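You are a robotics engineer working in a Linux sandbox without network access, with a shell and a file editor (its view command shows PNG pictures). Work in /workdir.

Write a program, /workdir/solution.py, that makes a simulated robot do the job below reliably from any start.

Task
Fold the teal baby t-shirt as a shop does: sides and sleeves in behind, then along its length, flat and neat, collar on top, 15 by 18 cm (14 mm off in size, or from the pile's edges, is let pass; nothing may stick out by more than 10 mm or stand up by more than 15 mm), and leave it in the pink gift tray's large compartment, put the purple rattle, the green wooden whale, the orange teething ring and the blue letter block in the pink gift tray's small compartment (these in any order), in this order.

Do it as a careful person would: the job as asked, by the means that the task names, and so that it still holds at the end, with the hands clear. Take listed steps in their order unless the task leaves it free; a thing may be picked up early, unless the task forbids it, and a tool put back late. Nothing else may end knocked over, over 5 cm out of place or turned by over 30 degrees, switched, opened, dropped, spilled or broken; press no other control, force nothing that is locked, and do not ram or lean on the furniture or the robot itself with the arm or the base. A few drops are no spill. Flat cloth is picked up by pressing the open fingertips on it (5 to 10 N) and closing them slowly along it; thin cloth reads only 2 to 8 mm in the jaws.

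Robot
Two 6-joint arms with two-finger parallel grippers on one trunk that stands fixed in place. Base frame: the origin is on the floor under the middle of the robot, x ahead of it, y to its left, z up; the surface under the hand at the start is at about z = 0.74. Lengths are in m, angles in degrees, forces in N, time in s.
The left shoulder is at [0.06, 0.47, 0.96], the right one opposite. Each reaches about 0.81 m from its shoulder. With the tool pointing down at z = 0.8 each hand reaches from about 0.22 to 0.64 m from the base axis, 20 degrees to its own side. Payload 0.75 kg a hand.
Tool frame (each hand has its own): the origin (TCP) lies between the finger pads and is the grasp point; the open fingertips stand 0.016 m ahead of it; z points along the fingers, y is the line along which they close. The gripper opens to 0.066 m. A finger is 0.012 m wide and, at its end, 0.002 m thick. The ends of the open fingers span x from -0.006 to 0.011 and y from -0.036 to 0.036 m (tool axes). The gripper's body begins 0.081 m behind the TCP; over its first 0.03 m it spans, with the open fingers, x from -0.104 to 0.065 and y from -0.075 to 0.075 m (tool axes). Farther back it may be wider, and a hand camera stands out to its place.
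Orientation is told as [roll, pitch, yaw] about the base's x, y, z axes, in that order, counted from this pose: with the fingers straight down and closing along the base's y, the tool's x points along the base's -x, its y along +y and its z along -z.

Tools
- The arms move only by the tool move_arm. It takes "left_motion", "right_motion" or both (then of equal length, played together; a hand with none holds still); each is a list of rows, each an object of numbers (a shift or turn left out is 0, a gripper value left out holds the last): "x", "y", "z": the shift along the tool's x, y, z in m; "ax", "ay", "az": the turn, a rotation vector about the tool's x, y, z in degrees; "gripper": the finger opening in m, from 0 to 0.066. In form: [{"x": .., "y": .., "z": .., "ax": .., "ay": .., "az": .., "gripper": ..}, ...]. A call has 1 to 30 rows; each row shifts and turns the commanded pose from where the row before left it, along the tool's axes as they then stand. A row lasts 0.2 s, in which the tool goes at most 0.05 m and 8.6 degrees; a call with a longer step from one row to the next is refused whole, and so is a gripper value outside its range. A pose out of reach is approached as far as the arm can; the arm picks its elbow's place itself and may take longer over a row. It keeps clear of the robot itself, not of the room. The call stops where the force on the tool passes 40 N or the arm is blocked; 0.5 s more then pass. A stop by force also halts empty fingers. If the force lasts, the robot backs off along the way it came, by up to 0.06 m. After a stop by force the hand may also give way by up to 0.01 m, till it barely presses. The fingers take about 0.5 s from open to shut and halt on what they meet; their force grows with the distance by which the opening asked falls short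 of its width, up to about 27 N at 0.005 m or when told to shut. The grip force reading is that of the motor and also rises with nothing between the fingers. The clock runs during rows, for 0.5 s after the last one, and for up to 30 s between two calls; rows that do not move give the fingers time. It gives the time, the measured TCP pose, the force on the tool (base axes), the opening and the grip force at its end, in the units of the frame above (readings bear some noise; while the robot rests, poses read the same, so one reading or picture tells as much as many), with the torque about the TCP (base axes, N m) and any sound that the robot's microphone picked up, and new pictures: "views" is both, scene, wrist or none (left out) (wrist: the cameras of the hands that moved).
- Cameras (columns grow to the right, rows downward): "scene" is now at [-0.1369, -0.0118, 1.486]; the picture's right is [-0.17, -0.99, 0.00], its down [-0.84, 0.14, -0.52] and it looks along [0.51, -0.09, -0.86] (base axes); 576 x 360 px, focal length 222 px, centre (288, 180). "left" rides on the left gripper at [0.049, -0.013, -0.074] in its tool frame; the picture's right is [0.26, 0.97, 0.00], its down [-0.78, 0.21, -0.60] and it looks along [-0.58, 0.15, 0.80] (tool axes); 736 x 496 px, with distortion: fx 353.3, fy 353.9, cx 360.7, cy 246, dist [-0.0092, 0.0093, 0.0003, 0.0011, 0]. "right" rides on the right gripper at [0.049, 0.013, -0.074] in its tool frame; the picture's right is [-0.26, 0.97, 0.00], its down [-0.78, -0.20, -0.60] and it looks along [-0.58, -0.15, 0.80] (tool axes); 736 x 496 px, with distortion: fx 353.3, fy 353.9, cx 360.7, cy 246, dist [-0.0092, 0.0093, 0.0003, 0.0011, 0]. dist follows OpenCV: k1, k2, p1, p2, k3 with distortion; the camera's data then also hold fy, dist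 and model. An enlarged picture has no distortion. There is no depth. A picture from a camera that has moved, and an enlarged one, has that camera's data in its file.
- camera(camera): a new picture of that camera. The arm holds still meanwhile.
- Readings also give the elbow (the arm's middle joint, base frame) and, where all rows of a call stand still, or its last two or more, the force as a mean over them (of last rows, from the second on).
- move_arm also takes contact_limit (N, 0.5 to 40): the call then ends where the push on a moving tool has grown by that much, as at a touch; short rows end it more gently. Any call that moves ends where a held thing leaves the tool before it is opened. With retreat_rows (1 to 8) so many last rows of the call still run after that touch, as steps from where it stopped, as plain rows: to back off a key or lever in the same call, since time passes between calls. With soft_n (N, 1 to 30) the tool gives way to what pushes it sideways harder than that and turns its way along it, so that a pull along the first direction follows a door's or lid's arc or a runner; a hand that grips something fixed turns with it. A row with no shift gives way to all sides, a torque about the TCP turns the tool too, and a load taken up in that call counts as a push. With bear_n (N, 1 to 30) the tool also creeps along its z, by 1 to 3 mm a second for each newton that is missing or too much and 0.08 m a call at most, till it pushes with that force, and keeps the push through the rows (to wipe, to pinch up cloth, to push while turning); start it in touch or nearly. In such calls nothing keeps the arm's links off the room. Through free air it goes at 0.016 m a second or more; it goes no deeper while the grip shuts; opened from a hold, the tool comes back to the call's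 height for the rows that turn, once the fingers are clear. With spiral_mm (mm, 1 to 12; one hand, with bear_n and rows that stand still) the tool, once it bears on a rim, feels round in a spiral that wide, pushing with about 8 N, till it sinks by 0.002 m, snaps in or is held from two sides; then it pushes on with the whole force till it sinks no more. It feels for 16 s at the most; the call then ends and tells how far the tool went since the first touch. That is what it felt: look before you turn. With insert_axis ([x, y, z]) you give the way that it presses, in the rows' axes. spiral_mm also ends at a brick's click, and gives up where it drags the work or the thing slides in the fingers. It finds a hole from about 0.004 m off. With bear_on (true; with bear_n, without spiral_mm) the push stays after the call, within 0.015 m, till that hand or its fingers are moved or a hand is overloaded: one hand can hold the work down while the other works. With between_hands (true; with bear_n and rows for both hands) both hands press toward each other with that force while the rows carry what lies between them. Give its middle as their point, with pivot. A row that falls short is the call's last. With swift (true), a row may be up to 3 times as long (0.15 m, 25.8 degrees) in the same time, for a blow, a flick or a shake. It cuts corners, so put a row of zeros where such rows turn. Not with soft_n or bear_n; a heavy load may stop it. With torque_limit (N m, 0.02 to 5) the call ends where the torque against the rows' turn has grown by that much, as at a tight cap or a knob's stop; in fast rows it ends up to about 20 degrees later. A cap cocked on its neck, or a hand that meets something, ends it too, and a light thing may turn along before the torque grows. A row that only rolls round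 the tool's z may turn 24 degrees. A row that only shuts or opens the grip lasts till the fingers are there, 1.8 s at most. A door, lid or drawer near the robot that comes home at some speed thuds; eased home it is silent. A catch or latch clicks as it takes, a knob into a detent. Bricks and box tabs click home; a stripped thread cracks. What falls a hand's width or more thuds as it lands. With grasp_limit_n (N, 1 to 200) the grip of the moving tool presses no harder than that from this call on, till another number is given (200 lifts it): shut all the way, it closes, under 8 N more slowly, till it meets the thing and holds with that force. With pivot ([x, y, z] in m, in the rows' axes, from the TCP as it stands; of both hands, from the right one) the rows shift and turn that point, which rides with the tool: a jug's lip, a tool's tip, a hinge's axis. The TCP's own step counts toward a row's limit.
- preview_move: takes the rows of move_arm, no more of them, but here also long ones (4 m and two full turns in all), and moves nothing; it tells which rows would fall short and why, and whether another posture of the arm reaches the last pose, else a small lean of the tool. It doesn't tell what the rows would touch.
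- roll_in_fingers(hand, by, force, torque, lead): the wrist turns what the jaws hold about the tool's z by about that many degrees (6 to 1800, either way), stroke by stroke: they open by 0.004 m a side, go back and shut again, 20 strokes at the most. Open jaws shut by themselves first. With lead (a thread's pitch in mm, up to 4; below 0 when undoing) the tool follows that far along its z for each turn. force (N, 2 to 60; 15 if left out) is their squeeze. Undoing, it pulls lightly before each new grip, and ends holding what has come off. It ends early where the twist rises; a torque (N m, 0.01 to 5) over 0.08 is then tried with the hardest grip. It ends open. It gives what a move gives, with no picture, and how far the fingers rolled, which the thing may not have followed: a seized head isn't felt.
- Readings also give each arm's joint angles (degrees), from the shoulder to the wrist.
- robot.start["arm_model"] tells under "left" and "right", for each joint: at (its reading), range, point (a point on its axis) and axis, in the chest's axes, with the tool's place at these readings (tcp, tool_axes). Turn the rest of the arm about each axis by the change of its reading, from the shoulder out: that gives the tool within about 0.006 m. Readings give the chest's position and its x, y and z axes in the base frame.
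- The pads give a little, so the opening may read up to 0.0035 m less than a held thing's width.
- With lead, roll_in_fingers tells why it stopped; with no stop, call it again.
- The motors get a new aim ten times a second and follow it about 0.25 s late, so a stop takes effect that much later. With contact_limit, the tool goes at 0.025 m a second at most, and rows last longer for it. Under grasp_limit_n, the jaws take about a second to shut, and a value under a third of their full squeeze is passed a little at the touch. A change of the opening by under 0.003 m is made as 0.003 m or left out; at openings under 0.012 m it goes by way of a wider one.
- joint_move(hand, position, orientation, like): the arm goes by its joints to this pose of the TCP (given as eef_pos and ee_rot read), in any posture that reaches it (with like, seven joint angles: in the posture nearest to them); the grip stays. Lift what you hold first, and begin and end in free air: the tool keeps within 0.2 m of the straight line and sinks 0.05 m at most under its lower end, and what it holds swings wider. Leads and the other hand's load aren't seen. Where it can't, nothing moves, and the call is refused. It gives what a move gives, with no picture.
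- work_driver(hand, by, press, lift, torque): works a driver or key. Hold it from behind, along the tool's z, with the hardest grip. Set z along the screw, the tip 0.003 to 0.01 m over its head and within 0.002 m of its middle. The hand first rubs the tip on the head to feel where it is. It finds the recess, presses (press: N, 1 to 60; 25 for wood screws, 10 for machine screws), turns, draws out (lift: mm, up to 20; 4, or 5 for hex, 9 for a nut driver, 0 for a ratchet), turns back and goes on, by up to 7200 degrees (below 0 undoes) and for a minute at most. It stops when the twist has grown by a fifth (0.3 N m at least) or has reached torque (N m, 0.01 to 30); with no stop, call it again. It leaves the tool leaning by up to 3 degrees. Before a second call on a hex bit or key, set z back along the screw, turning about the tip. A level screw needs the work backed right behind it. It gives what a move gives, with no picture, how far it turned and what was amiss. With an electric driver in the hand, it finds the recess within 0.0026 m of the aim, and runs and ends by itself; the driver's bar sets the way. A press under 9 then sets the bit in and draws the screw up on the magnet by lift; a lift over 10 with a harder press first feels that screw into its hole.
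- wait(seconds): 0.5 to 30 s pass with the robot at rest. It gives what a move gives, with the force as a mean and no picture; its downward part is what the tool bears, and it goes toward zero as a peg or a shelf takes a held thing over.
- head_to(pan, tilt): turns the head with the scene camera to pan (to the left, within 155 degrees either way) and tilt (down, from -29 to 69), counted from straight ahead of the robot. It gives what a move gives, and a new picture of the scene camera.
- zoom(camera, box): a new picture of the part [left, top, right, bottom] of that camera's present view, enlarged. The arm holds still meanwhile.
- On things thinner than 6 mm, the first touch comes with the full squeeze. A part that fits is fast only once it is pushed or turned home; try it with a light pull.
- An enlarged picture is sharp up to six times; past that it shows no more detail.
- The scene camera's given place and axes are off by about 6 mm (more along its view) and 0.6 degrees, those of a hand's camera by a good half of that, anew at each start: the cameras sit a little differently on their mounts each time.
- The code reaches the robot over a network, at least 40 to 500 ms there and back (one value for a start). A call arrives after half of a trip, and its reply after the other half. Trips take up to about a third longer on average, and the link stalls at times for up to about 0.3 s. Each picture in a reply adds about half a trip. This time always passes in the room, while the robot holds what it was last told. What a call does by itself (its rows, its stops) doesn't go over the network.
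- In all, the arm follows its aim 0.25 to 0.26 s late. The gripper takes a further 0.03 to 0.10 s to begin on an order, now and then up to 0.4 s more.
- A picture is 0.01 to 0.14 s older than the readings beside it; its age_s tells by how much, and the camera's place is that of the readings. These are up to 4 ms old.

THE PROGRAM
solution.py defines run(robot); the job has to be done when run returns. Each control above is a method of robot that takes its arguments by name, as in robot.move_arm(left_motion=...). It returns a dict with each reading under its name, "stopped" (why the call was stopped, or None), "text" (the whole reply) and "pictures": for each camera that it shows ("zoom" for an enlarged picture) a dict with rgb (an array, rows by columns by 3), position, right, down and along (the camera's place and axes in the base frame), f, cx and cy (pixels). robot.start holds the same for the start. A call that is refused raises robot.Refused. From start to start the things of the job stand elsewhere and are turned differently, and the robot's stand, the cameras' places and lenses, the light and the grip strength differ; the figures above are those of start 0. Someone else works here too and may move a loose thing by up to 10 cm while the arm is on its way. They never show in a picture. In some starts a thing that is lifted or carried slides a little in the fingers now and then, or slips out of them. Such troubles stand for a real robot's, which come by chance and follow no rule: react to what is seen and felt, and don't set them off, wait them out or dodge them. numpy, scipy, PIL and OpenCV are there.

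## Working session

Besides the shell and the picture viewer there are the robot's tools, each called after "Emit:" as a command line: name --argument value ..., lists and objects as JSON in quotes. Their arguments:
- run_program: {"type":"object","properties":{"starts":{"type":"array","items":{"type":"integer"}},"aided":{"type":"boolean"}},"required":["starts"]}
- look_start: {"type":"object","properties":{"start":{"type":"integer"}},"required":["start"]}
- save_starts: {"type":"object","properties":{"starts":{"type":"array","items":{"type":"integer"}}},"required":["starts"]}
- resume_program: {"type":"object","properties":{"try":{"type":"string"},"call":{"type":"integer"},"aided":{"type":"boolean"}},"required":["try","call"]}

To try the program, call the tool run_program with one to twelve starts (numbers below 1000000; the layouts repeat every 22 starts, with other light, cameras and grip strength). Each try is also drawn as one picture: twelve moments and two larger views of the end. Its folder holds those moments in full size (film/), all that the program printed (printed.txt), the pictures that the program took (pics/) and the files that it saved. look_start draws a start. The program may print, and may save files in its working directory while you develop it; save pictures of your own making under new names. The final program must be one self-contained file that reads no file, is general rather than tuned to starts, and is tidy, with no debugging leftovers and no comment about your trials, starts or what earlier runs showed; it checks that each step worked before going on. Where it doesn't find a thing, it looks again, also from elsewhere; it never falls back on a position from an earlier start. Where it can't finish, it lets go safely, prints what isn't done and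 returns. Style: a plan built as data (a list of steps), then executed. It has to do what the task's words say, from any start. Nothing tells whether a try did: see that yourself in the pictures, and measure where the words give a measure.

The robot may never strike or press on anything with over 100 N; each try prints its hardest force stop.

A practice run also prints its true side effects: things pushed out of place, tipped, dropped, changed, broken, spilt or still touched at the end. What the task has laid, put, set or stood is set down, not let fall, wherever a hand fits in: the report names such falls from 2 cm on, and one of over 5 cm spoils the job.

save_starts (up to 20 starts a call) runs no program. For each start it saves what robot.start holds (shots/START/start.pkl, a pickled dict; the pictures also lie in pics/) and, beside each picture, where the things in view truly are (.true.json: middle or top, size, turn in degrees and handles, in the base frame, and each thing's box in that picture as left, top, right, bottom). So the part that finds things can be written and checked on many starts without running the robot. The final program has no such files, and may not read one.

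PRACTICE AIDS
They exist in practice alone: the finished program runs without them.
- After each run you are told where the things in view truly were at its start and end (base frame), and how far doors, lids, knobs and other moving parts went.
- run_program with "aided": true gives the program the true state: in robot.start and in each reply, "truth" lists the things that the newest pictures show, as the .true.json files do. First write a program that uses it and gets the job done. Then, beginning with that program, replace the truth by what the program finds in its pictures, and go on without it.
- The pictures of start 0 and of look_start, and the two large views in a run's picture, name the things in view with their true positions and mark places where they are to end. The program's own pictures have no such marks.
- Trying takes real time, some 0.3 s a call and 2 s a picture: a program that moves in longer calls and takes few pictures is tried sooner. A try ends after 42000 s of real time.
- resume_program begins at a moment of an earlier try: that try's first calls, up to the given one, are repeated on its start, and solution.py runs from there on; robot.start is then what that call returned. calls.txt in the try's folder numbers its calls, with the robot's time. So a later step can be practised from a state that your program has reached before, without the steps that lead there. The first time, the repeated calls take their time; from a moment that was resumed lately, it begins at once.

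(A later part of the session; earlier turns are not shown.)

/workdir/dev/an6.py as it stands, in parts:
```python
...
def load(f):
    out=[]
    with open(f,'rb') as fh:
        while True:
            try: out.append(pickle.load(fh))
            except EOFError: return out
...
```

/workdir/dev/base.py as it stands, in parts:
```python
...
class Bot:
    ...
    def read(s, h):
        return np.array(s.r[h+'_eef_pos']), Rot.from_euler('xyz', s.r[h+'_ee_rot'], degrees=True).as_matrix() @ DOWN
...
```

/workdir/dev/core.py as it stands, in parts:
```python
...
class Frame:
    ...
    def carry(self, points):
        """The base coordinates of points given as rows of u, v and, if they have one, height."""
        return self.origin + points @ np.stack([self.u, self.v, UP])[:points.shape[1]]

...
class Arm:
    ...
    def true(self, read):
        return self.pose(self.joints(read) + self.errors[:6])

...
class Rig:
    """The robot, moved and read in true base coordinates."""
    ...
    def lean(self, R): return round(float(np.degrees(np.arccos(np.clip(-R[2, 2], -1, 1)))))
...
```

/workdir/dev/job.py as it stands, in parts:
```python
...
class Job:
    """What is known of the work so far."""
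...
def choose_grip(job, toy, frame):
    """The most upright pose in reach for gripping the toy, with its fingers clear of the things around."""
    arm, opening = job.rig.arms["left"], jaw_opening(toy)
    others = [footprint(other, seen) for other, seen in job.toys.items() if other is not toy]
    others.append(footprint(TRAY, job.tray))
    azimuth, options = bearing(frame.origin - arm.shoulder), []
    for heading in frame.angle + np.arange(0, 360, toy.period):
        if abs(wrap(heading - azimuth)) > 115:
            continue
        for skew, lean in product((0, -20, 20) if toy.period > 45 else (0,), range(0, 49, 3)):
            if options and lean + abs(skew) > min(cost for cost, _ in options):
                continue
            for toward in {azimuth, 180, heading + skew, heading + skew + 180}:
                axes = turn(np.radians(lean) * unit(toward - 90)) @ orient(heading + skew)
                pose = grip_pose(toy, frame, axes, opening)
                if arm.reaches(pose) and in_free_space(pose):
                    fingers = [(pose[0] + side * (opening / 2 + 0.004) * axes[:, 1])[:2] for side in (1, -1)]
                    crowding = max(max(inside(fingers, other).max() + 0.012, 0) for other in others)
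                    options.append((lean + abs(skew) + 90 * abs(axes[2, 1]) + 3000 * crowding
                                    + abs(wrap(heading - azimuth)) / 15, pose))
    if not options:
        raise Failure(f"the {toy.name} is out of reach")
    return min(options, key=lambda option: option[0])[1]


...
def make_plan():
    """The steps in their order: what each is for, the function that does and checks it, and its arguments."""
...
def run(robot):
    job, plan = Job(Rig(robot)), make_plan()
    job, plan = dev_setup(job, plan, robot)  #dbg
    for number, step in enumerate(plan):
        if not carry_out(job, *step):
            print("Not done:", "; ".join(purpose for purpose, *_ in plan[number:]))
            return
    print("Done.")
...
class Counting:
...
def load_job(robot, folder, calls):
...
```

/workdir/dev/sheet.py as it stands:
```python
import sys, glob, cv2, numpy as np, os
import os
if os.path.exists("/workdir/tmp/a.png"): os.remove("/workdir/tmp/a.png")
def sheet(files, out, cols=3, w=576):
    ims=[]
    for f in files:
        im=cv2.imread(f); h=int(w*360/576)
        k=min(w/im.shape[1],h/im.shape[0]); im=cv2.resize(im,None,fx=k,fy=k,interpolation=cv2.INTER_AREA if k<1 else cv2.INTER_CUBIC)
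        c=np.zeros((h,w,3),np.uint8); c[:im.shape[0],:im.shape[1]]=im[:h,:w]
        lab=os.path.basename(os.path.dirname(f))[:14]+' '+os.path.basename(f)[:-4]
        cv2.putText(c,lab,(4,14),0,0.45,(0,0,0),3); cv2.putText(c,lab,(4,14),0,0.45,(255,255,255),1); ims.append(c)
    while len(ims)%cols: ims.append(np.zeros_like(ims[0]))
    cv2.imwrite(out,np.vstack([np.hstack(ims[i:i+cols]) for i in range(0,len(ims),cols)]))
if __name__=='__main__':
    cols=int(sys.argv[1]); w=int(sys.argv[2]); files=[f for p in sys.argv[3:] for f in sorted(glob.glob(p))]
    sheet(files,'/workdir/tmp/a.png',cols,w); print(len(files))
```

```bash
cd /workdir; cat > dev/mk.sh <<'E'
#!/bin/bash
# usage: mk.sh [resume_folder calls] ; extra python for dev_setup in $EXTRA
cd /workdir
cat dev/core.py dev/things.py dev/cloth.py dev/job.py | grep -v '^    job, plan = Job(Rig(robot)), make_plan()' > solution.py
if [ -n "$1" ]; then
cat >> solution.py <<F
def dev_setup(robot):
    job, purpose = load_job(robot, '$1', $2); plan = make_plan(); plan = plan[[s[0] for s in plan].index(purpose):]
F
else
cat >> solution.py <<F
def dev_setup(robot):
    job, plan = Job(Rig(robot)), make_plan(); job.rig.robot = Counting(robot)
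F
fi
cat >> solution.py <<F
    $EXTRA
    return job, plan
F
python3 -m pyflakes solution.py 2>/dev/null; python3 -c "import ast;ast.parse(open('solution.py').read())"
E
sed -i 's/dev_setup(job, plan, robot)/dev_setup(robot)/' dev/job.py; dev/mk.sh; tail -4 solution.py; python3 - <<'E'
import sys,time,pickle; sys.path.insert(0,'dev')
G={'__name__':'__main__'}; exec(open('solution.py').read(),G); import numpy as np, json, glob
class R: pass
for s in range(22):
    r=R(); r.start=pickle.load(open(f'shots/{s}/start.pkl','rb')); rig=G['Rig'](r); job=G['Job'](rig)
    d=json.load(open(glob.glob(f'/workdir/shots/{s}/pics/*scene.true.json')[0])); T={t['name']:t for t in (d if isinstance(d,list) else d['things'])}
    job.tray=G['TRAY_FOR_TOYS']; job.toys={t:G['Frame'](*T[t.name]['centre'][:2],T[t.name]['yaw']) for t in G['TOYS']}
    o=''; t0=time.time()
    for t in G['TOYS']:
        f=job.toys[t]; tip,ax=G['choose_grip'](job,t,f)
        c1=max(G['inside'](G['footprint'](t,f),st.carry(G['SHIRT'])[:,:2]).max() for st in G['FOLD_STATION'].values()); c2=G['inside'](G['footprint'](t,f),job.tray.carry(G['TRAY_OUTLINE'])[:,:2]).max()
        o+=' | %s lean %2d p %3d r %3d sk %3d z%2d c %3d %3d'%(t.name.split()[-1][:4],rig.lean(ax),np.degrees(np.arcsin(-ax[2,0])),np.degrees(np.arcsin(ax[2,1])),G['wrap'](G['bearing'](ax[:,1])-90-f.angle,t.period),(tip[2]-.74)*1000,-c1*1000,-c2*1000)
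    print('%2d'%s,o,'%.1fs'%(time.time()-t0))
E
```

```text
def dev_setup(robot):
    job, plan = Job(Rig(robot)), make_plan(); job.rig.robot = Counting(robot)
    
    return job, plan
 0  | ratt lean  0 p   0 r   0 sk   0 z 5 c 174 213 | whal lean 12 p  12 r   0 sk   0 z 5 c  68 142 | ring lean  0 p   0 r   0 sk   0 z 3 c  22  41 | bloc lean  0 p   0 r   0 sk   0 z12 c  88 145 0.0s
 1  | ratt lean  0 p   0 r   0 sk   0 z 5 c  89 111 | whal lean  0 p   0 r   0 sk   0 z 5 c  98 155 | ring lean  0 p   0 r   0 sk   0 z 3 c  45  83 | bloc lean  0 p   0 r   0 sk   0 z12 c 250 318 0.0s
 2  | ratt lean  0 p   0 r   0 sk   0 z 5 c  65  96 | whal lean  3 p   0 r  -2 sk   0 z 5 c 171 238 | ring lean  9 p   8 r   0 sk   0 z 3 c  15  91 | bloc lean  0 p   0 r   0 sk   0 z12 c 227 277 0.0s
 3  | ratt lean  0 p   0 r   0 sk   0 z 5 c 215 258 | whal lean  0 p   0 r   0 sk   0 z 5 c  73 115 | ring lean  0 p   0 r   0 sk   0 z 3 c  73 100 | bloc lean  0 p   0 r   0 sk   0 z12 c 167 223 0.0s
 4  | ratt lean  0 p   0 r   0 sk   0 z 5 c 180 218 | whal lean 48 p  48 r   0 sk   0 z 7 c 121 197 | ring lean  0 p   0 r   0 sk   0 z 3 c  52 117 | bloc lean  0 p   0 r   0 sk   0 z12 c 210 278 0.0s
 5  | ratt lean  0 p   0 r   0 sk   0 z 5 c  86 107 | whal lean  0 p   0 r   0 sk   0 z 5 c 131 196 | ring lean  0 p   0 r   0 sk   0 z 3 c 168 205 | bloc lean  0 p   0 r   0 sk   0 z12 c 236 274 0.0s
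 6  | ratt lean  0 p   0 r   0 sk   0 z 5 c  52  90 | whal lean 39 p  39 r   0 sk -20 z 7 c  78 146 | ring lean  6 p   6 r   0 sk   0 z 3 c  61 132 | bloc lean  0 p   0 r   0 sk   0 z12 c  30  99 0.0s
 7  | ratt lean  0 p   0 r   0 sk   0 z 5 c  47  86 | whal lean  0 p   0 r   0 sk   0 z 5 c 119 186 | ring lean  0 p   0 r   0 sk   0 z 3 c  43  67 | bloc lean  0 p   0 r   0 sk   0 z12 c 208 265 0.0s
 8  | ratt lean  0 p   0 r   0 sk   0 z 5 c 131 170 | whal lean 27 p  27 r   0 sk   0 z 5 c  64 138 | ring lean  0 p   0 r   0 sk   0 z 3 c 113 160 | bloc lean  0 p   0 r   0 sk   0 z12 c 283 323 0.0s
 9  | ratt lean  0 p   0 r   0 sk   0 z 5 c 187 226 | whal lean  0 p   0 r   0 sk   0 z 5 c  58 122 | ring lean  0 p   0 r   0 sk   0 z 3 c  81 114 | bloc lean  0 p   0 r   0 sk   0 z12 c 270 336 0.0s
10  | ratt lean  0 p   0 r   0 sk   0 z 5 c  90 124 | whal lean  0 p   0 r   0 sk   0 z 5 c  70 138 | ring lean  0 p   0 r   0 sk   0 z 3 c  77 112 | bloc lean  0 p   0 r   0 sk   0 z12 c 230 270 0.0s
11  | ratt lean  0 p   0 r   0 sk   0 z 5 c 126 164 | whal lean  0 p   0 r   0 sk   0 z 5 c 167 233 | ring lean  0 p   0 r   0 sk   0 z 3 c  72 131 | bloc lean  0 p   0 r   0 sk   0 z12 c 249 288 0.0s
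12  | ratt lean 18 p -18 r   0 sk  20 z 5 c 121 114 | whal lean  0 p   0 r   0 sk   0 z 5 c 106 146 | ring lean  0 p   0 r   0 sk   0 z 3 c  44  76 | bloc lean  0 p   0 r   0 sk   0 z12 c 195 241 0.0s
13  | ratt lean  0 p   0 r   0 sk   0 z 5 c 139 178 | whal lean 33 p  33 r   0 sk   0 z 6 c  34 101 | ring lean  0 p   0 r   0 sk   0 z 3 c  81 142 | bloc lean  0 p   0 r   0 sk   0 z12 c 243 311 0.0s
14  | ratt lean  0 p   0 r   0 sk   0 z 5 c  63  96 | whal lean 15 p  15 r   0 sk   0 z 5 c 183 251 | ring lean  0 p   0 r   0 sk   0 z 3 c  90 157 | bloc lean  0 p   0 r   0 sk   0 z12 c 217 279 0.0s
15  | ratt lean  0 p   0 r   0 sk   0 z 5 c  62  90 | whal lean 21 p  13 r  15 sk   1 z11 c  86 162 | ring lean  0 p   0 r   0 sk   0 z 3 c  88 133 | bloc lean  0 p   0 r   0 sk   0 z12 c 206 260 0.0s
16  | ratt lean  0 p   0 r   0 sk   0 z 5 c  80 113 | whal lean  0 p   0 r   0 sk   0 z 5 c  53 107 | ring lean  0 p   0 r   0 sk   0 z 3 c  85 130 | bloc lean  0 p   0 r   0 sk   0 z12 c 224 252 0.0s
17  | ratt lean  0 p   0 r   0 sk   0 z 5 c 106 142 | whal lean  0 p   0 r   0 sk   0 z 5 c 115 175 | ring lean  0 p   0 r   0 sk   0 z 3 c   7  43 | bloc lean  0 p   0 r   0 sk   0 z12 c 187 255 0.0s
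18  | ratt lean  0 p   0 r   0 sk   0 z 5 c 122 148 | whal lean  0 p   0 r   0 sk   0 z 5 c 102 153 | ring lean  0 p   0 r   0 sk   0 z 3 c  74 135 | bloc lean  0 p   0 r   0 sk   0 z12 c 263 305 0.0s
19  | ratt lean  0 p   0 r   0 sk   0 z 5 c 134 188 | whal lean  0 p   0 r   0 sk   0 z 5 c  67 112 | ring lean  0 p   0 r   0 sk   0 z 3 c  39 105 | bloc lean  0 p   0 r   0 sk   0 z12 c 210 267 0.0s
20  | ratt lean  0 p   0 r   0 sk   0 z 5 c  84 123 | whal lean 18 p  18 r   0 sk   0 z 5 c 119 192 | ring lean  0 p   0 r   0 sk   0 z 3 c  68 114 | bloc lean  0 p   0 r   0 sk   0 z12 c 175 239 0.0s
21  | ratt lean  6 p   6 r   0 sk   0 z 5 c 171 192 | whal lean 39 p  39 r   0 sk   0 z 7 c  62 137 | ring lean  0 p   0 r   0 sk   0 z 3 c  76 103 | bloc lean  0 p   0 r   0 sk   0 z12 c 144 212 0.0s
```

```bash
cd /workdir; python3 - <<'E'
s=open('dev/job.py').read()
old="""                    options.append((lean + abs(skew) + 90 * abs(axes[2, 1]) + 3000 * crowding
"""
new="""                    options.append((max(lean, 3 * lean - 66) + abs(skew) + 90 * abs(axes[2, 1]) + 3000 * crowding
"""
assert old in s; open('dev/job.py','w').write(s.replace(old,new))
E
dev/mk.sh; wc -l solution.py
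```

```text
1335 solution.py
```

Emit:
run_program --starts '[39,34]' --aided true

```text
start 39: the program ran to its end; ended at 296 s after 200 calls; force stops 0; side effects: none; picture: runs/021_start39/film.png
truly, at the start (base frame, m): pink gift tray's large compartment top [0.414, -0.291, 0.744], turned -88.0 degrees; teal baby t-shirt middle [0.381, 0.067, 0.742], its own corners (two of the hem, then the upper outer ends) [[0.19, -0.056, 0.742], [0.207, 0.212, 0.744], [0.481, 0.27, 0.743], [0.455, -0.147, 0.743]], the middle of its top edge [0.541, 0.057, 0.742], 100% lying open; purple rattle middle [0.334, 0.328, 0.756], turned 6.0 degrees; pink gift tray's small compartment top [0.58, -0.286, 0.744], turned -88.0 degrees; green wooden whale middle [0.614, 0.355, 0.75], turned -125.0 degrees; orange teething ring middle [0.547, 0.234, 0.748], turned -157.0 degrees; blue letter block middle [0.478, 0.441, 0.758], turned -83.0 degrees; pink gift tray middle [0.472, -0.289, 0.765], turned -88.0 degrees
truly, at the end (base frame, m): pink gift tray's large compartment top [0.413, -0.345, 0.744], turned -89.0 degrees; teal baby t-shirt middle [0.453, 0.017, 0.747], its own corners (two of the hem, then the upper outer ends) [[0.282, 0.053, 0.755], [0.285, 0.07, 0.756], [0.515, -0.058, 0.756], [0.545, 0.045, 0.764]], the middle of its top edge [0.607, -0.021, 0.742], 50% lying open; purple rattle middle [0.334, 0.328, 0.756], turned 6.0 degrees; pink gift tray's small compartment top [0.579, -0.342, 0.744], turned -89.0 degrees; green wooden whale middle [0.614, 0.355, 0.75], turned -125.0 degrees; orange teething ring middle [0.505, 0.334, 0.748], turned -126.0 degrees; blue letter block middle [0.478, 0.441, 0.758], turned -83.0 degrees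; pink gift tray middle [0.471, -0.344, 0.765], turned -89.0 degrees; green puzzle box middle [0.34, -0.705, 0.758], turned -93.0 degrees; blue marble box middle [0.24, -0.705, 0.758], turned -85.0 degrees; orange jacks box middle [0.44, -0.715, 0.755], turned -83.0 degrees; red domino box middle [0.245, -0.825, 0.757], turned -87.0 degrees; yellow crayon box middle [0.345, -0.825, 0.751], turned -94.0 degrees
Trying to fold the shirt along its length: the left hand holds no cloth
Trying to fold the shirt along its length: the left hand holds no cloth
Trying to fold the shirt along its length: the left hand holds no cloth
Trying to fold the shirt along its length: the left hand holds no cloth
Not done: fold the shirt along its length; bring the folded shirt near; lay the shirt in the large compartment; bring the tray to the toys; put the purple rattle in the small compartment; put the green wooden whale in the small compartment; put the orange teething ring in the small compartment; put the blue letter block in the small compartment; put the tray back

start 34: the program ran to its end; ended at 467 s after 303 calls; force stops 0; side effects: none; picture: runs/021_start34/film.png
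truly, at the start (base frame, m): pink gift tray's large compartment top [0.311, -0.317, 0.744], turned -88.0 degrees; teal baby t-shirt middle [0.383, 0.025, 0.742], its own corners (two of the hem, then the upper outer ends) [[0.19, -0.095, 0.742], [0.212, 0.173, 0.744], [0.487, 0.226, 0.743], [0.453, -0.191, 0.743]], the middle of its top edge [0.543, 0.012, 0.742], 100% lying open; purple rattle middle [0.208, 0.323, 0.756], turned 126.0 degrees; pink gift tray's small compartment top [0.477, -0.312, 0.744], turned -88.0 degrees; green wooden whale middle [0.553, 0.354, 0.75], turned 71.0 degrees; orange teething ring middle [0.371, 0.267, 0.748], turned 24.0 degrees; blue letter block middle [0.387, 0.432, 0.758], turned -52.0 degrees; pink gift tray middle [0.369, -0.315, 0.765], turned -88.0 degrees; green puzzle box middle [0.34, -0.755, 0.758], turned -93.0 degrees; orange jacks box middle [0.44, -0.765, 0.755], turned -83.0 degrees; blue marble box middle [0.24, -0.755, 0.758], turned -85.0 degrees
truly, at the end (base frame, m): pink gift tray's large compartment top [0.43, -0.08, 0.744], turned -91.0 degrees; teal baby t-shirt middle [0.33, 0.115, 0.752], its own corners (two of the hem, then the upper outer ends) [[0.418, 0.1, 0.745], [0.414, 0.138, 0.744], [0.347, 0.06, 0.755], [0.347, 0.171, 0.751]], the middle of its top edge [0.417, 0.129, 0.742], 24% lying open; purple rattle middle [0.208, 0.323, 0.756], turned 126.0 degrees; pink gift tray's small compartment top [0.596, -0.083, 0.744], turned -91.0 degrees; green wooden whale middle [0.553, 0.354, 0.75], turned 71.0 degrees; orange teething ring middle [0.371, 0.267, 0.748], turned 24.0 degrees; blue letter block middle [0.387, 0.432, 0.758], turned -52.0 degrees; blue marble box middle [0.24,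 -0.755, 0.758], turned -85.0 degrees; green puzzle box middle [0.34, -0.755, 0.758], turned -93.0 degrees; orange jacks box middle [0.44, -0.765, 0.755], turned -83.0 degrees
Trying to fold the right side and sleeve in: the shirt does not slide to its place
Trying to fold the right side and sleeve in: the shirt does not slide to its place
Trying to lay the shirt in the large compartment: the left hand holds no cloth
Trying to lay the shirt in the large compartment: the left hand holds no cloth
Trying to lay the shirt in the large compartment: the left hand holds no cloth
Trying to lay the shirt in the large compartment: the right hand holds no cloth
Not done: lay the shirt in the large compartment; bring the tray to the toys; put the purple rattle in the small compartment; put the green wooden whale in the small compartment; put the orange teething ring in the small compartment; put the blue letter block in the small compartment; put the tray back
```

```bash
cd /workdir; grep '^#' runs/021_start39/log.txt | cut -c1-230; ls runs/021_start39 | head -80
```

```text
# STEP survey the flat shirt 0
# CALL 0
# shirt Frame(0.1778, 0.0799, -4.1) 1.0
# calib Frame(0.2008, 0.0768, -4.0) [1.   1.   0.93 0.99 0.97 0.99 1.   1.   1.   0.88 0.94 1.  ] [73, 73, 71, 75, 77, 72, 80, 72, 74, 73, 72, 76] 
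# STEP make room for the folding 0
# CALL 27
# tray Frame(0.4187, -0.2967, 1.3) 1.0 {'name': "pink gift tray's large compartment", 'top': [0.414, -0.291, 0.744], 'size': [0.184, 0.214], 'yaw': -88.0}
# tray Frame(0.4187, -0.2967, 1.3) 1.0 {'name': "pink gift tray's large compartment", 'top': [0.414, -0.291, 0.744], 'size': [0.184, 0.214], 'yaw': -88.0}
# tray Frame(0.4172, -0.3509, 0.5) 1.0 {'name': "pink gift tray's large compartment", 'top': [0.413, -0.345, 0.744], 'size': [0.184, 0.214], 'yaw': -89.0}
# purple rattle Frame(0.3384, 0.3265, -175.9) 0.98 {'name': 'purple rattle', 'centre': [0.334, 0.328, 0.756], 'size': [0.096, 0.036, 0.031], 'yaw': 6.0, 'tilt': 0, 'foot_top_z': [0.74, 0.771]}
# green wooden whale Frame(0.6168, 0.3457, -127.0) 0.97 {'name': 'green wooden whale', 'centre': [0.614, 0.355, 0.75], 'size': [0.063, 0.02, 0.032], 'yaw': -125.0, 'tilt': 90, 'foot_top_z': [0.74, 0.76]}
# orange teething ring Frame(0.5536, 0.2321, 1.0) 1.0 {'name': 'orange teething ring', 'centre': [0.547, 0.234, 0.748], 'size': [0.052, 0.049, 0.016], 'yaw': -157.0, 'tilt': 0, 'foot_top_z': [0.74, 0.756]}
# blue letter block Frame(0.4856, 0.4419, 11.6) 0.94 {'name': 'blue letter block', 'centre': [0.478, 0.441, 0.758], 'size': [0.036, 0.036, 0.036], 'yaw': -83.0, 'tilt': 0, 'foot_top_z': [0.74, 0.776]}
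# hover Frame(0.5515, 0.2314, -0.8) 1.0
# grip lean 0 roll 0
# STEP fold the left side and sleeve in 0
# CALL 66
# shirt Frame(0.2007, 0.0770, -4.0) 1.0
# shirt Frame(0.3109, -0.0757, 22.2) 1.0
# fold 1 Frame(0.3031, -0.0668, 23.0) 1.0 533 (array([0.0585, 0.0602]), array([0.02, 0.22]))
# wanted [0.063 0.069] lines [0.067 0.077] tilts [25, 31]
# fold 1 Frame(0.3006, -0.0673, 27.2) 1.0 446 (array([0.0595, 0.0607]), array([0.02, 0.31]))
# truth top 0.763 corners [   4 -133] [ 268 -203] [343  66] [ 3 63] own [   4 -133    2] [17  2 23] [267 -67  16] [ 268 -203    2] neck [343   4]
# STEP fold the right side and sleeve in 0
# CALL 98
# shirt Frame(0.3010, -0.0668, 27.1) 1.0
# shirt Frame(0.2876, 0.0790, -14.5) 1.0
# fold 1 Frame(0.2861, 0.0775, -14.8) 0.99 469 (array([0.0618, 0.0656]), array([0.02, 0.31]))
# fold -1 Frame(0.2825, 0.0662, -14.6) 1.0 361 (array([0.0684, 0.0711]), array([0.02, 0.24]))
# wanted [0.07017943 0.078     ] lines [0.07417943 0.086     ] tilts [25, 28]
# fold -1 Frame(0.2814, 0.0702, -15.9) 1.0 752 (array([0.0709, 0.073 ]), array([0.02, 0.31]))
# truth top 0.765 corners [329 -74] [339  64] [-2 61] [ -1 -69] own [  4 -13  14] [ 5  3 18] [260 -60  16] [261  48  23] neck [338   1]
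# STEP fold the shirt along its length 0
# CALL 131
# shirt Frame(0.2812, 0.0703, -15.9) 1.0
# FAILED the left hand holds no cloth
# STEP fold the shirt along its length 1
# CALL 148
# shirt Frame(0.2814, 0.0702, -15.8) 1.0
# FAILED the left hand holds no cloth
# STEP fold the shirt along its length 2
# CALL 165
# shirt Frame(0.2814, 0.0702, -15.9) 1.0
# FAILED the left hand holds no cloth
# STEP fold the shirt along its length 3
# CALL 182
# shirt Frame(0.2813, 0.0702, -15.9) 1.0
# FAILED the left hand holds no cloth
calls.txt
d001_shirt.jpg
d002_tray.jpg
d003_tray.jpg
d004_tray.jpg
d005_rattle.jpg
d006_whale.jpg
d007_ring.jpg
d008_block.jpg
d009_hover.jpg
d010_held_l.jpg
d011_over.jpg
d012_down_l.jpg
d013_shirt.jpg
d014_shirt.jpg
d015_press_r.jpg
d016_press_l.jpg
d017_shut_r.jpg
d018_shut_l.jpg
d019_fold.jpg
d020_end_r.jpg
d021_end_l.jpg
d022_fold.jpg
d023_shirt.jpg
d024_shirt.jpg
d025_fold.jpg
d026_press_l.jpg
d027_press_r.jpg
d028_shut_l.jpg
d029_shut_r.jpg
d030_fold.jpg
d031_end_l.jpg
d032_end_r.jpg
d033_fold.jpg
d034_shirt.jpg
d035_press_l.jpg
d036_press_r.jpg
d037_shut_l.jpg
d038_shut_r.jpg
d039_shirt.jpg
d040_press_l.jpg
d041_press_r.jpg
d042_shut_l.jpg
d043_shut_r.jpg
d044_shirt.jpg
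d045_press_l.jpg
d046_press_r.jpg
d047_shut_l.jpg
d048_shut_r.jpg
d049_shirt.jpg
d050_press_l.jpg
d051_press_r.jpg
d052_shut_l.jpg
d053_shut_r.jpg
film
film.png
job.pkl
log.txt
pics
printed.txt
solution.py
trace.pkl
views.pkl
```

```bash
cd /workdir; grep '^#' runs/021_start34/log.txt | cut -c1-230
```

```text
# STEP survey the flat shirt 0
# CALL 0
# shirt Frame(0.2033, 0.0350, -4.3) 1.0
# calib Frame(0.1979, 0.0373, -3.8) [1.   1.   1.   1.   1.   0.94 1.   1.   1.   1.   0.89 0.99] [73, 73, 71, 74, 77, 70, 79, 75, 73, 77, 76, 71] 
# STEP make room for the folding 0
# CALL 27
# tray Frame(0.3158, -0.3178, 1.9) 0.7 {'name': "pink gift tray's large compartment", 'top': [0.311, -0.317, 0.744], 'size': [0.184, 0.214], 'yaw': -88.0}
# tray Frame(0.3156, -0.3176, 1.9) 0.74 {'name': "pink gift tray's large compartment", 'top': [0.311, -0.317, 0.744], 'size': [0.184, 0.214], 'yaw': -88.0}
# tray Frame(0.3601, -0.3439, 0.3) 0.99 {'name': "pink gift tray's large compartment", 'top': [0.353, -0.343, 0.744], 'size': [0.184, 0.214], 'yaw': -90.0}
# purple rattle Frame(0.1937, 0.2837, 15.0) 0.25 {'name': 'purple rattle', 'centre': [0.208, 0.323, 0.756], 'size': [0.096, 0.036, 0.031], 'yaw': 126.0, 'tilt': 0, 'foot_top_z': [0.74, 0.771]}
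# green wooden whale Frame(0.5530, 0.3633, 68.9) 0.97 {'name': 'green wooden whale', 'centre': [0.553, 0.354, 0.75], 'size': [0.063, 0.02, 0.032], 'yaw': 71.0, 'tilt': 90, 'foot_top_z': [0.74, 0.76]}
# orange teething ring Frame(0.3694, 0.2670, -0.4) 1.0 {'name': 'orange teething ring', 'centre': [0.371, 0.267, 0.748], 'size': [0.052, 0.049, 0.016], 'yaw': 24.0, 'tilt': 0, 'foot_top_z': [0.74, 0.756]}
# blue letter block Frame(0.3839, 0.4309, 38.8) 0.93 {'name': 'blue letter block', 'centre': [0.387, 0.432, 0.758], 'size': [0.036, 0.036, 0.036], 'yaw': -52.0, 'tilt': 0, 'foot_top_z': [0.74, 0.776]}
# STEP fold the left side and sleeve in 0
# CALL 48
# shirt Frame(0.1981, 0.0378, -4.0) 1.0
# shirt Frame(0.3103, -0.0776, 22.0) 1.0
# fold 1 Frame(0.3059, -0.0638, 22.9) 1.0 575 (array([0.0514, 0.0575]), array([0.02, 0.2 ]))
# wanted [0.063 0.069] lines [0.067 0.077] tilts [25, 31]
# fold 1 Frame(0.2986, -0.0645, 26.8) 0.96 441 (array([0.0564, 0.0568]), array([0.02, 0.31]))
# truth top 0.762 corners [   5 -138] [ 264 -211] [347  54] [ 7 54] own [   5 -138    2] [12 -8 19] [269 -82  14] [ 264 -211    1] neck [346  -5]
# STEP fold the right side and sleeve in 0
# CALL 80
# shirt Frame(0.2991, -0.0638, 26.7) 1.0
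# shirt Frame(0.3122, -0.0233, 14.5) 0.9
# shirt Frame(0.2889, 0.0026, 6.4) 0.95
# FAILED the shirt does not slide to its place
# STEP fold the right side and sleeve in 1
# CALL 110
# shirt Frame(0.2927, 0.0077, 4.8) 0.95
# shirt Frame(0.2922, 0.0207, 1.5) 0.98
# shirt Frame(0.2904, 0.0211, 1.2) 1.0
# FAILED the shirt does not slide to its place
# STEP fold the right side and sleeve in 2
# CALL 140
# shirt Frame(0.2910, 0.0305, -1.8) 1.0
# shirt Frame(0.2901, 0.0339, -2.5) 1.0
# shirt Frame(0.2873, 0.0689, -12.7) 0.99
# fold 1 Frame(0.2879, 0.0700, -13.0) 0.97 461 (array([0.0548, 0.0562]), array([0.02, 0.31]))
# fold -1 Frame(0.2859, 0.0620, -13.1) 1.0 375 (array([0.0784, 0.0784]), array([0.02, 0.25]))
# wanted [0.072 0.078] lines [0.0709048  0.08564575] tilts [25, 28]
# fold -1 Frame(0.2858, 0.0619, -13.1) 1.0 367 (array([0.0782, 0.0785]), array([0.02, 0.25]))
# wanted [0.072 0.078] lines [0.06594864 0.08527673] tilts [25, 28]
# fold -1 Frame(0.2864, 0.0648, -14.1) 1.0 358 (array([0.0746, 0.0776]), array([0.02, 0.25]))
# wanted [0.072 0.078] lines [0.06387365 0.08527673] tilts [25, 28]
# fold -1 Frame(0.2930, 0.0837, -19.6) 0.85 719 (array([0.0811, 0.0777]), array([0.02, 0.31]))
# truth top 0.768 corners [330 -81] [349  42] [ 2 54] [  0 -76] own [  5 -37   7] [ 4 -6 16] [262 -68  19] [265  37  27] neck [336  -5]
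# STEP fold the shirt along its length 0
# CALL 187
# shirt Frame(0.2926, 0.0837, -19.6) 0.9
# lifted Frame(0.2740, 0.0997, -20.9) 0.9908814589665653 tilts [41, 30]
# pack Frame(0.4544, 0.0243, -22.3) len 0.179 wid 0.147
# truth top 0.780 corners [154 -71] [168  54] [-5 61] [  2 -72] own [166 -16   6] [162  15   5] [ 85 -59  14] [90 51 12] neck [158   7]
# STEP bring the folded shirt near 0
# CALL 209
# pack Frame(0.4541, 0.0242, -22.1) len 0.179 wid 0.148
# truth top 0.780 corners [154 -71] [168  54] [-5 62] [  2 -72] own [166 -16   6] [162  15   5] [ 86 -59  14] [91 51 12] neck [158   7]
# pack Frame(0.2596, 0.1089, 4.4) len 0.175 wid 0.142
# truth top 0.773 corners [  1 -67] [155 -70] [157  69] [-2 66] own [163 -10   5] [163  14   4] [ 85 -57  14] [93 54 11] neck [160   8]
# STEP lay the shirt in the large compartment 0
# CALL 219
# tray Frame(0.3600, -0.3440, 0.3) 0.99 {'name': "pink gift tray's large compartment", 'top': [0.353, -0.343, 0.744], 'size': [0.184, 0.214], 'yaw': -90.0}
# tray Frame(0.4346, -0.0792, -0.7) 0.99 {'name': "pink gift tray's large compartment", 'top': [0.43, -0.08, 0.744], 'size': [0.184, 0.214], 'yaw': -91.0}
# pack Frame(0.2594, 0.1093, 4.2) len 0.175 wid 0.142
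# truth top 0.773 corners [  2 -68] [155 -70] [157  69] [-2 66] own [163 -10   5] [163  14   4] [ 86 -57  14] [93 54 11] neck [161   8]
# FAILED the left hand holds no cloth
# STEP lay the shirt in the large compartment 1
# CALL 248
# tray Frame(0.4347, -0.0792, -0.7) 0.99 {'name': "pink gift tray's large compartment", 'top': [0.43, -0.08, 0.744], 'size': [0.184, 0.214], 'yaw': -91.0}
# pack Frame(0.2597, 0.1092, 4.0) len 0.170 wid 0.140
# truth top 0.779 corners [  3 -62] [154 -70] [157  70] [-3 65] own [159 -20   5] [163  14   4] [ 86 -56  14] [92 54 12] neck [159   9]
# FAILED the left hand holds no cloth
# STEP lay the shirt in the large compartment 2
# CALL 266
# tray Frame(0.4347, -0.0791, -0.7) 0.99 {'name': "pink gift tray's large compartment", 'top': [0.43, -0.08, 0.744], 'size': [0.184, 0.214], 'yaw': -91.0}
# pack Frame(0.2593, 0.1091, 4.1) len 0.171 wid 0.140
# truth top 0.778 corners [  3 -61] [154 -70] [157  70] [-2 65] own [160 -21   5] [163  13   4] [ 86 -56  15] [93 53 12] neck [161   7]
# FAILED the left hand holds no cloth
# STEP lay the shirt in the large compartment 3
# CALL 284
# tray Frame(0.4347, -0.0792, -0.7) 0.99 {'name': "pink gift tray's large compartment", 'top': [0.43, -0.08, 0.744], 'size': [0.184, 0.214], 'yaw': -91.0}
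# pack Frame(0.2594, 0.1090, 4.1) len 0.171 wid 0.140
# truth top 0.778 corners [  3 -61] [154 -70] [157  70] [-2 65] own [160 -21   5] [163  13   4] [ 86 -56  14] [93 53 12] neck [161   7]
# FAILED the right hand holds no cloth
```

```bash
cd /workdir; python3 dev/sheet.py 5 384 'runs/021_start39/d00[9].jpg' 'runs/021_start39/d009*' 'runs/021_start39/d01[0-25-9]*' 'runs/021_start39/d02*' 'runs/021_start39/d03*' 'runs/021_start39/d04[0-3]*'; cp tmp/a.png tmp/b.png; sed -n '/CALL 66/,/CALL 148/p' runs/021_start39/log.txt | grep -v '^#' | cut -c1-200
```

```text
33
lower     w63 t86.0 | l [382 157 782] e[5 2 3] r[ 0 -1  1] F[2 0 2] o65.9 g0 | r [369 -24 786] e[5 1 7] r[ 0  0 -1] F[0 0 2] o65.9 g0 
lower     w64 t87.1 | l [379 156 764] e[2 2 3] r[ 0 -1  1] F[ 0 -1  3] o65.9 g0 | r [366 -23 768] e[2 1 7] r[ 0  0 -1] F[1 0 2] o65.9 g0 
press     w69 t88.8 | l [378 157 745] e[3 0 4] r[ 0 -1  1] F[-1  2  4] o65.9 g0 | r [364 -25 747] e[2 2 7] r[ 1  0 -1] F[-3 -6  4] o65.9 g0 
press     w76 t89.9 | l [378 157 745] e[4 0 5] r[ 0 -1  1] F[ 2 -2  7] o65.9 g0 | r [364 -25 746] e[2 2 7] r[ 1 -1 -1] F[ 0 -2  4] o65.9 g0 
slide     w117 t93.8 | l [437  76 745] e[3 2 6] r[ 0 -1  1] F[-8 10  9] o65.6 g0 | r [501 -93 746] e[-4  3  6] r[0 0 0] F[-11  -9   6] o65.9 g0 
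slide     w125 t94.7 | l [438  74 745] e[4 3 6] r[ 0 -1  1] F[-7 10  8] o65.6 g0 | r [507 -94 746] e[-4  4  6] r[0 0 0] F[-12 -10   5] o65.9 g0 
withdraw  w134 t96.6 | l [434  77 831] e[  0   6 -19] r[2 1 0] F[ 1 -1 -5] o65.9 g0 | r [508 -96 835] e[ -3   2 -15] r[-1  1  0] F[ 9  8 -3] o65.9 g0 
withdraw  w135 t98.1 | l [435 212 872] e[ 0  1 -8] r[1 0 0] F[ 8 -6 -2] o65.9 g0 
park      w136 t101.0 | l [302 459 969] e[ 2 -1 -1] r[0 0 0] F[6 0 0] o65.9 g0 | r [ 301 -457  968] e[ 1  3 -2] r[1 0 0] F[6 0 1] o65.9 g0 
lower     w140 t105.7 | r [279  55 779] e[1 2 1] r[0 0 0] F[ -6 -14   1] o23.5 g0 | l [456 191 783] e[4 0 5] r[ 0 -1  0] F[1 0 2] o22.7 g0 
lower     w140 t106.8 | r [279  56 768] e[1 3 6] r[0 0 0] F[0 0 2] o23.5 g0 | l [454 191 766] e[2 1 4] r[ 0 -1  0] F[1 0 3] o22.7 g0 
lower     w142 t107.8 | r [278  51 754] e[ 0 -1  3] r[0 0 0] F[2 6 1] o23.5 g0 | l [453 190 755] e[1 0 4] r[ 0 -1  0] F[1 0 3] o22.7 g0 
press     w147 t109.3 | r [278  52 745] e[2 1 7] r[ 1 -1  0] F[ 3 10  9] o23.0 g0 | l [452 191 745] e[ 2 -1  6] r[ 0 -1  0] F[1 0 8] o22.7 g0 
press     w154 t110.4 | r [278  52 745] e[ 4  3 10] r[ 1 -1  0] F[-3 -7  7] o23.5 g0 | l [452 191 745] e[ 5 -3  8] r[ 0 -2  0] F[ 3 -1  7] o22.1 g0 
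pinch     w215 t117.8 | r [278  50 744] e[ 3  1 10] r[ 1 -1  0] F[ 2  6 10] o2.4 g13 | l [450 192 745] e[ 3 -2  8] r[ 0 -1  0] F[ 2  0 10] o2.7 g17 
pinch     w225 t119.1 | r [277  48 749] e[  0  -2 -13] r[-1  0  0] F[ 2  8 -4] o2.2 g13 | l [447 195 751] e[ -3   3 -11] r[1 1 0] F[ 2 -1 -5] o2.4 g17 
carry_ove w258 t124.0 | r [324 -50 764] e[2 5 6] r[1 0 0] F[1 0 3] o1.9 g12 | l [544  -9 756] e[ 3  4 -2] r[1 0 0] F[-5  8  4] o2.4 g17 
fold_side w273 t125.7 | r [315 -46 755] e[1 0 3] r[0 0 0] F[-5 -6  3] o1.9 g12 | l [537  -2 752] e[ 4 -1  0] r[ 0 -1  0] F[ 3 -4  4] o2.4 g16 
fold_side w345 t137.1 | l [536  -1 752] e[3 0 0] r[ 0 -1  0] F[ 1 -2  3] o24.3 g0 | r [316 -45 755] e[2 2 3] r[0 0 0] F[-3 -4  3] o24.0 g0 
withdraw  w354 t138.8 | l [533   4 826] e[  0   5 -24] r[2 1 0] F[ 4 -3 -5] o24.3 g0 | r [313 -48 839] e[ -1  -1 -11] r[-1  1  0] F[ 0  0 -6] o24.0 g0 
withdraw  w355 t140.2 | r [ 317 -184  877] e[ 3  3 -3] r[0 0 0] F[ 6  4 -2] o24.0 g0 
park      w357 t143.8 | l [301 459 970] e[ 1 -1  0] r[0 0 0] F[ 6 -1  0] o24.3 g0 | r [ 297 -455  965] e[-3  5 -5] r[1 0 0] F[ 2  0 -4] o24.0 g0 
lower     w360 t148.2 | l [487  82 783] e[ 2  4 -2] r[1 0 0] F[-10   9   2] o65.9 g0 | r [454 -94 786] e[3 2 7] r[0 0 0] F[1 0 3] o65.6 g0 
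lower     w361 t149.3 | l [488  79 768] e[3 1 1] r[1 0 0] F[-4  5  2] o65.9 g0 | r [453 -96 768] e[1 1 7] r[ 1  0 -1] F[0 0 3] o65.6 g0 
press     w367 t151.0 | l [487  79 747] e[ 4 -1  2] r[ 0 -1  0] F[-6  5  4] o65.9 g0 | r [451 -97 746] e[1 2 6] r[1 0 0] F[1 0 3] o65.6 g0 
press     w375 t152.1 | l [488  79 747] e[ 5 -1  6] r[ 0 -1  0] F[-6  6  8] o65.9 g0 | r [451 -97 745] e[2 2 6] r[ 1 -1  0] F[4 3 4] o65.6 g0 
slide     w412 t156.4 | l [531  59 748] e[ 6 -1 10] r[ 0 -1  1] F[-8  9 10] o65.9 g0 | r [388 -50 745] e[ 9 -3  5] r[ 1 -1 -1] F[4 2 5] o65.6 g0 
slide     w419 t157.2 | l [531  58 748] e[ 8 -1 10] r[ 0 -1  1] F[-11  11  10] o65.9 g0 | r [381 -45 745] e[ 8 -2  5] r[ 0 -1 -1] F[5 4 4] o65.6 g0 
withdraw  w428 t159.1 | l [523  64 826] e[ -1   6 -24] r[2 1 0] F[ 1 -2 -5] o65.9 g0 | r [372 -46 836] e[ -1  -3 -14] r[-1  1  0] F[ 1  1 -5] o65.6 g0 
withdraw  w429 t160.6 | r [ 373 -180  875] e[ 1  3 -5] r[ 0  1 -1] F[ 8  7 -2] o65.6 g0 
park      w431 t163.8 | l [302 458 970] e[ 2 -2  0] r[0 0 0] F[ 6 -1  0] o65.9 g0 | r [ 300 -456  968] e[ 0  4 -2] r[1 0 0] F[6 0 0] o65.6 g0 
lower     w434 t168.8 | l [274 -49 773] e[ 4  5 -5] r[1 0 0] F[-4 15  1] o23.0 g0 | r [ 461 -167  784] e[0 2 6] r[0 0 0] F[0 0 3] o23.2 g0 
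lower     w435 t169.8 | l [273 -52 758] e[ 3  1 -4] r[1 0 0] F[-4 14  4] o23.0 g0 | r [ 462 -167  768] e[1 2 6] r[ 0  0 -1] F[1 0 3] o23.2 g0 
lower     w437 t170.9 | l [271 -55 748] e[ 1 -1 -3] r[1 0 0] F[-2  6  3] o23.0 g0 | r [ 461 -167  758] e[0 1 7] r[0 0 0] F[2 1 2] o23.2 g0 
press     w445 t172.4 | l [271 -55 743] e[ 3 -3  6] r[ 1 -1  0] F[-6 17 13] o21.9 g0 | r [ 459 -169  745] e[1 2 7] r[ 0 -1  0] F[3 2 5] o23.0 g0 
press     w452 t173.5 | l [271 -56 743] e[ 5 -5 10] r[ 0 -1  0] F[-2  3 18] o21.6 g0 | r [ 459 -169  745] e[4 4 8] r[ 1 -1  0] F[4 4 6] o23.0 g0 
pinch     w507 t180.8 | l [270 -58 743] e[ 4 -7 10] r[-1 -1  0] F[ 2 -5 15] o4.1 g6 | r [ 458 -170  745] e[2 2 8] r[ 1 -1  0] F[1 1 6] o2.4 g33 
pinch     w518 t182.5 | l [274 -53 749] e[  3   5 -12] r[1 0 0] F[-3 10 -1] o1.6 g32 | r [ 455 -171  754] e[-3 -1 -9] r[0 1 0] F[ 4  3 -5] o2.2 g34 
carry_ove w550 t187.4 | l [300  44 760] e[ 4 -1  2] r[ 0 -1  0] F[ 1 -1  3] o1.6 g33 | r [521  25 767] e[ 2 -2  1] r[ 0  0 -1] F[ -9 -12   3] o2.2 g33 
fold_side w560 t188.8 | l [295  39 750] e[ 3  5 -2] r[1 0 0] F[-3  5  4] o1.6 g33 | r [516  19 760] e[0 1 0] r[0 0 0] F[ -8 -10   1] o2.2 g33 
fold_side w581 t191.0 | l [296  38 751] e[ 3  4 -1] r[1 0 0] F[-4  5  4] o23.5 g0 | r [515  19 760] e[0 1 0] r[0 0 0] F[2 3 1] o24.0 g0 
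withdraw  w592 t192.7 | l [294  40 834] e[  1   6 -16] r[2 0 0] F[ 2  0 -6] o23.5 g0 | r [513  16 830] e[ -3  -2 -20] r[-2  1  0] F[ 2  1 -5] o24.0 g0 
withdraw  w593 t194.2 | l [296 174 875] e[ 3  0 -5] r[1 0 0] F[ 5 -6 -3] o23.5 g0 
park      w595 t197.7 | l [298 458 965] e[-2 -2 -5] r[-1  1  0] F[ 1 -1 -6] o23.5 g0 | r [ 301 -457  968] e[ 1  3 -2] r[1 0 0] F[7 0 1] o24.0 g0 
lower     w599 t202.5 | l [303 111 782] e[3 3 1] r[ 1 -1  0] F[-2  3  2] o28.6 g0 | r [278  20 786] e[3 0 5] r[ 0  0 -1] F[-2 -3  2] o29.2 g0 
lower     w600 t203.5 | l [301 107 766] e[ 1 -1  1] r[ 0 -1  0] F[-2  3  3] o28.6 g0 | r [277  21 776] e[0 0 0] r[0 0 0] F[ 0 -1  3] o29.2 g0  right hand out of reach, approached as far as the arm can
lower     w601 t204.6 | l [301 107 763] e[ 1 -2  9] r[ 0 -1  0] F[0 0 3] o28.6 g0 | r [277  21 776] e[0 0 0] r[0 0 0] F[-1 -1  3] o29.2 g0  right hand out of reach, approached as far as the arm can: r
press     w602 t205.5 | l [301 107 762] e[ 2 -4 20] r[ 0 -1  0] F[0 1 3] o28.6 g0 | r [277  21 776] e[0 0 0] r[0 0 0] F[ 0 -1  4] o29.2 g0  right hand out of reach, approached as far as the arm can: r
press     w603 t206.4 | l [301 107 761] e[ 5 -8 19] r[-1 -1  1] F[0 0 3] o28.6 g0 | r [277  21 776] e[0 0 0] r[0 0 0] F[ 1 -1  3] o29.2 g0  right hand out of reach, approached as far as the arm can: r
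pinch     w616 t210.0 | l [300 108 759] e[ 4 -6 17] r[-1 -1  1] F[-1  1  2] o0.0 g24 | r [276  22 774] e[ 0  0 -1] r[0 0 0] F[ 0 -1  3] o0.0 g24 
pinch     w621 t211.5 | l [302 108 784] e[1 0 6] r[0 0 1] F[ 0  0 -6] o0.0 g24 | r [271  17 776] e[ -5  -5 -17] r[-1  1  0] F[ 0  3 -6] o0.0 g24 
let_go    w624 t213.3 | l [302 106 785] e[ 2 -2  8] r[0 0 1] F[ 0  0 -5] o15.9 g0 
let_go    w625 t214.6 | r [272  17 778] e[ -4  -5 -15] r[-1  1  0] F[ 1  1 -5] o15.9 g0 
withdraw  w626 t216.1 | l [303 108 856] e[2 0 6] r[0 1 1] F[ 0 -1 -6] o15.9 g0 | r [272  17 832] e[ -4  -5 -18] r[-2  1  1] F[ 0  1 -5] o15.9 g0 
withdraw  w627 t217.6 | r [ 275 -117  872] e[-1  2 -8] r[-1  1  1] F[ 4  6 -3] o15.9 g0 
park      w629 t221.3 | l [294 457 978] e[-6 -3  8] r[-2  0  1] F[-4  0 -3] o15.9 g0 | r [ 298 -458  963] e[-2  2 -7] r[1 0 1] F[-5  0 -3] o15.9 g0 
```

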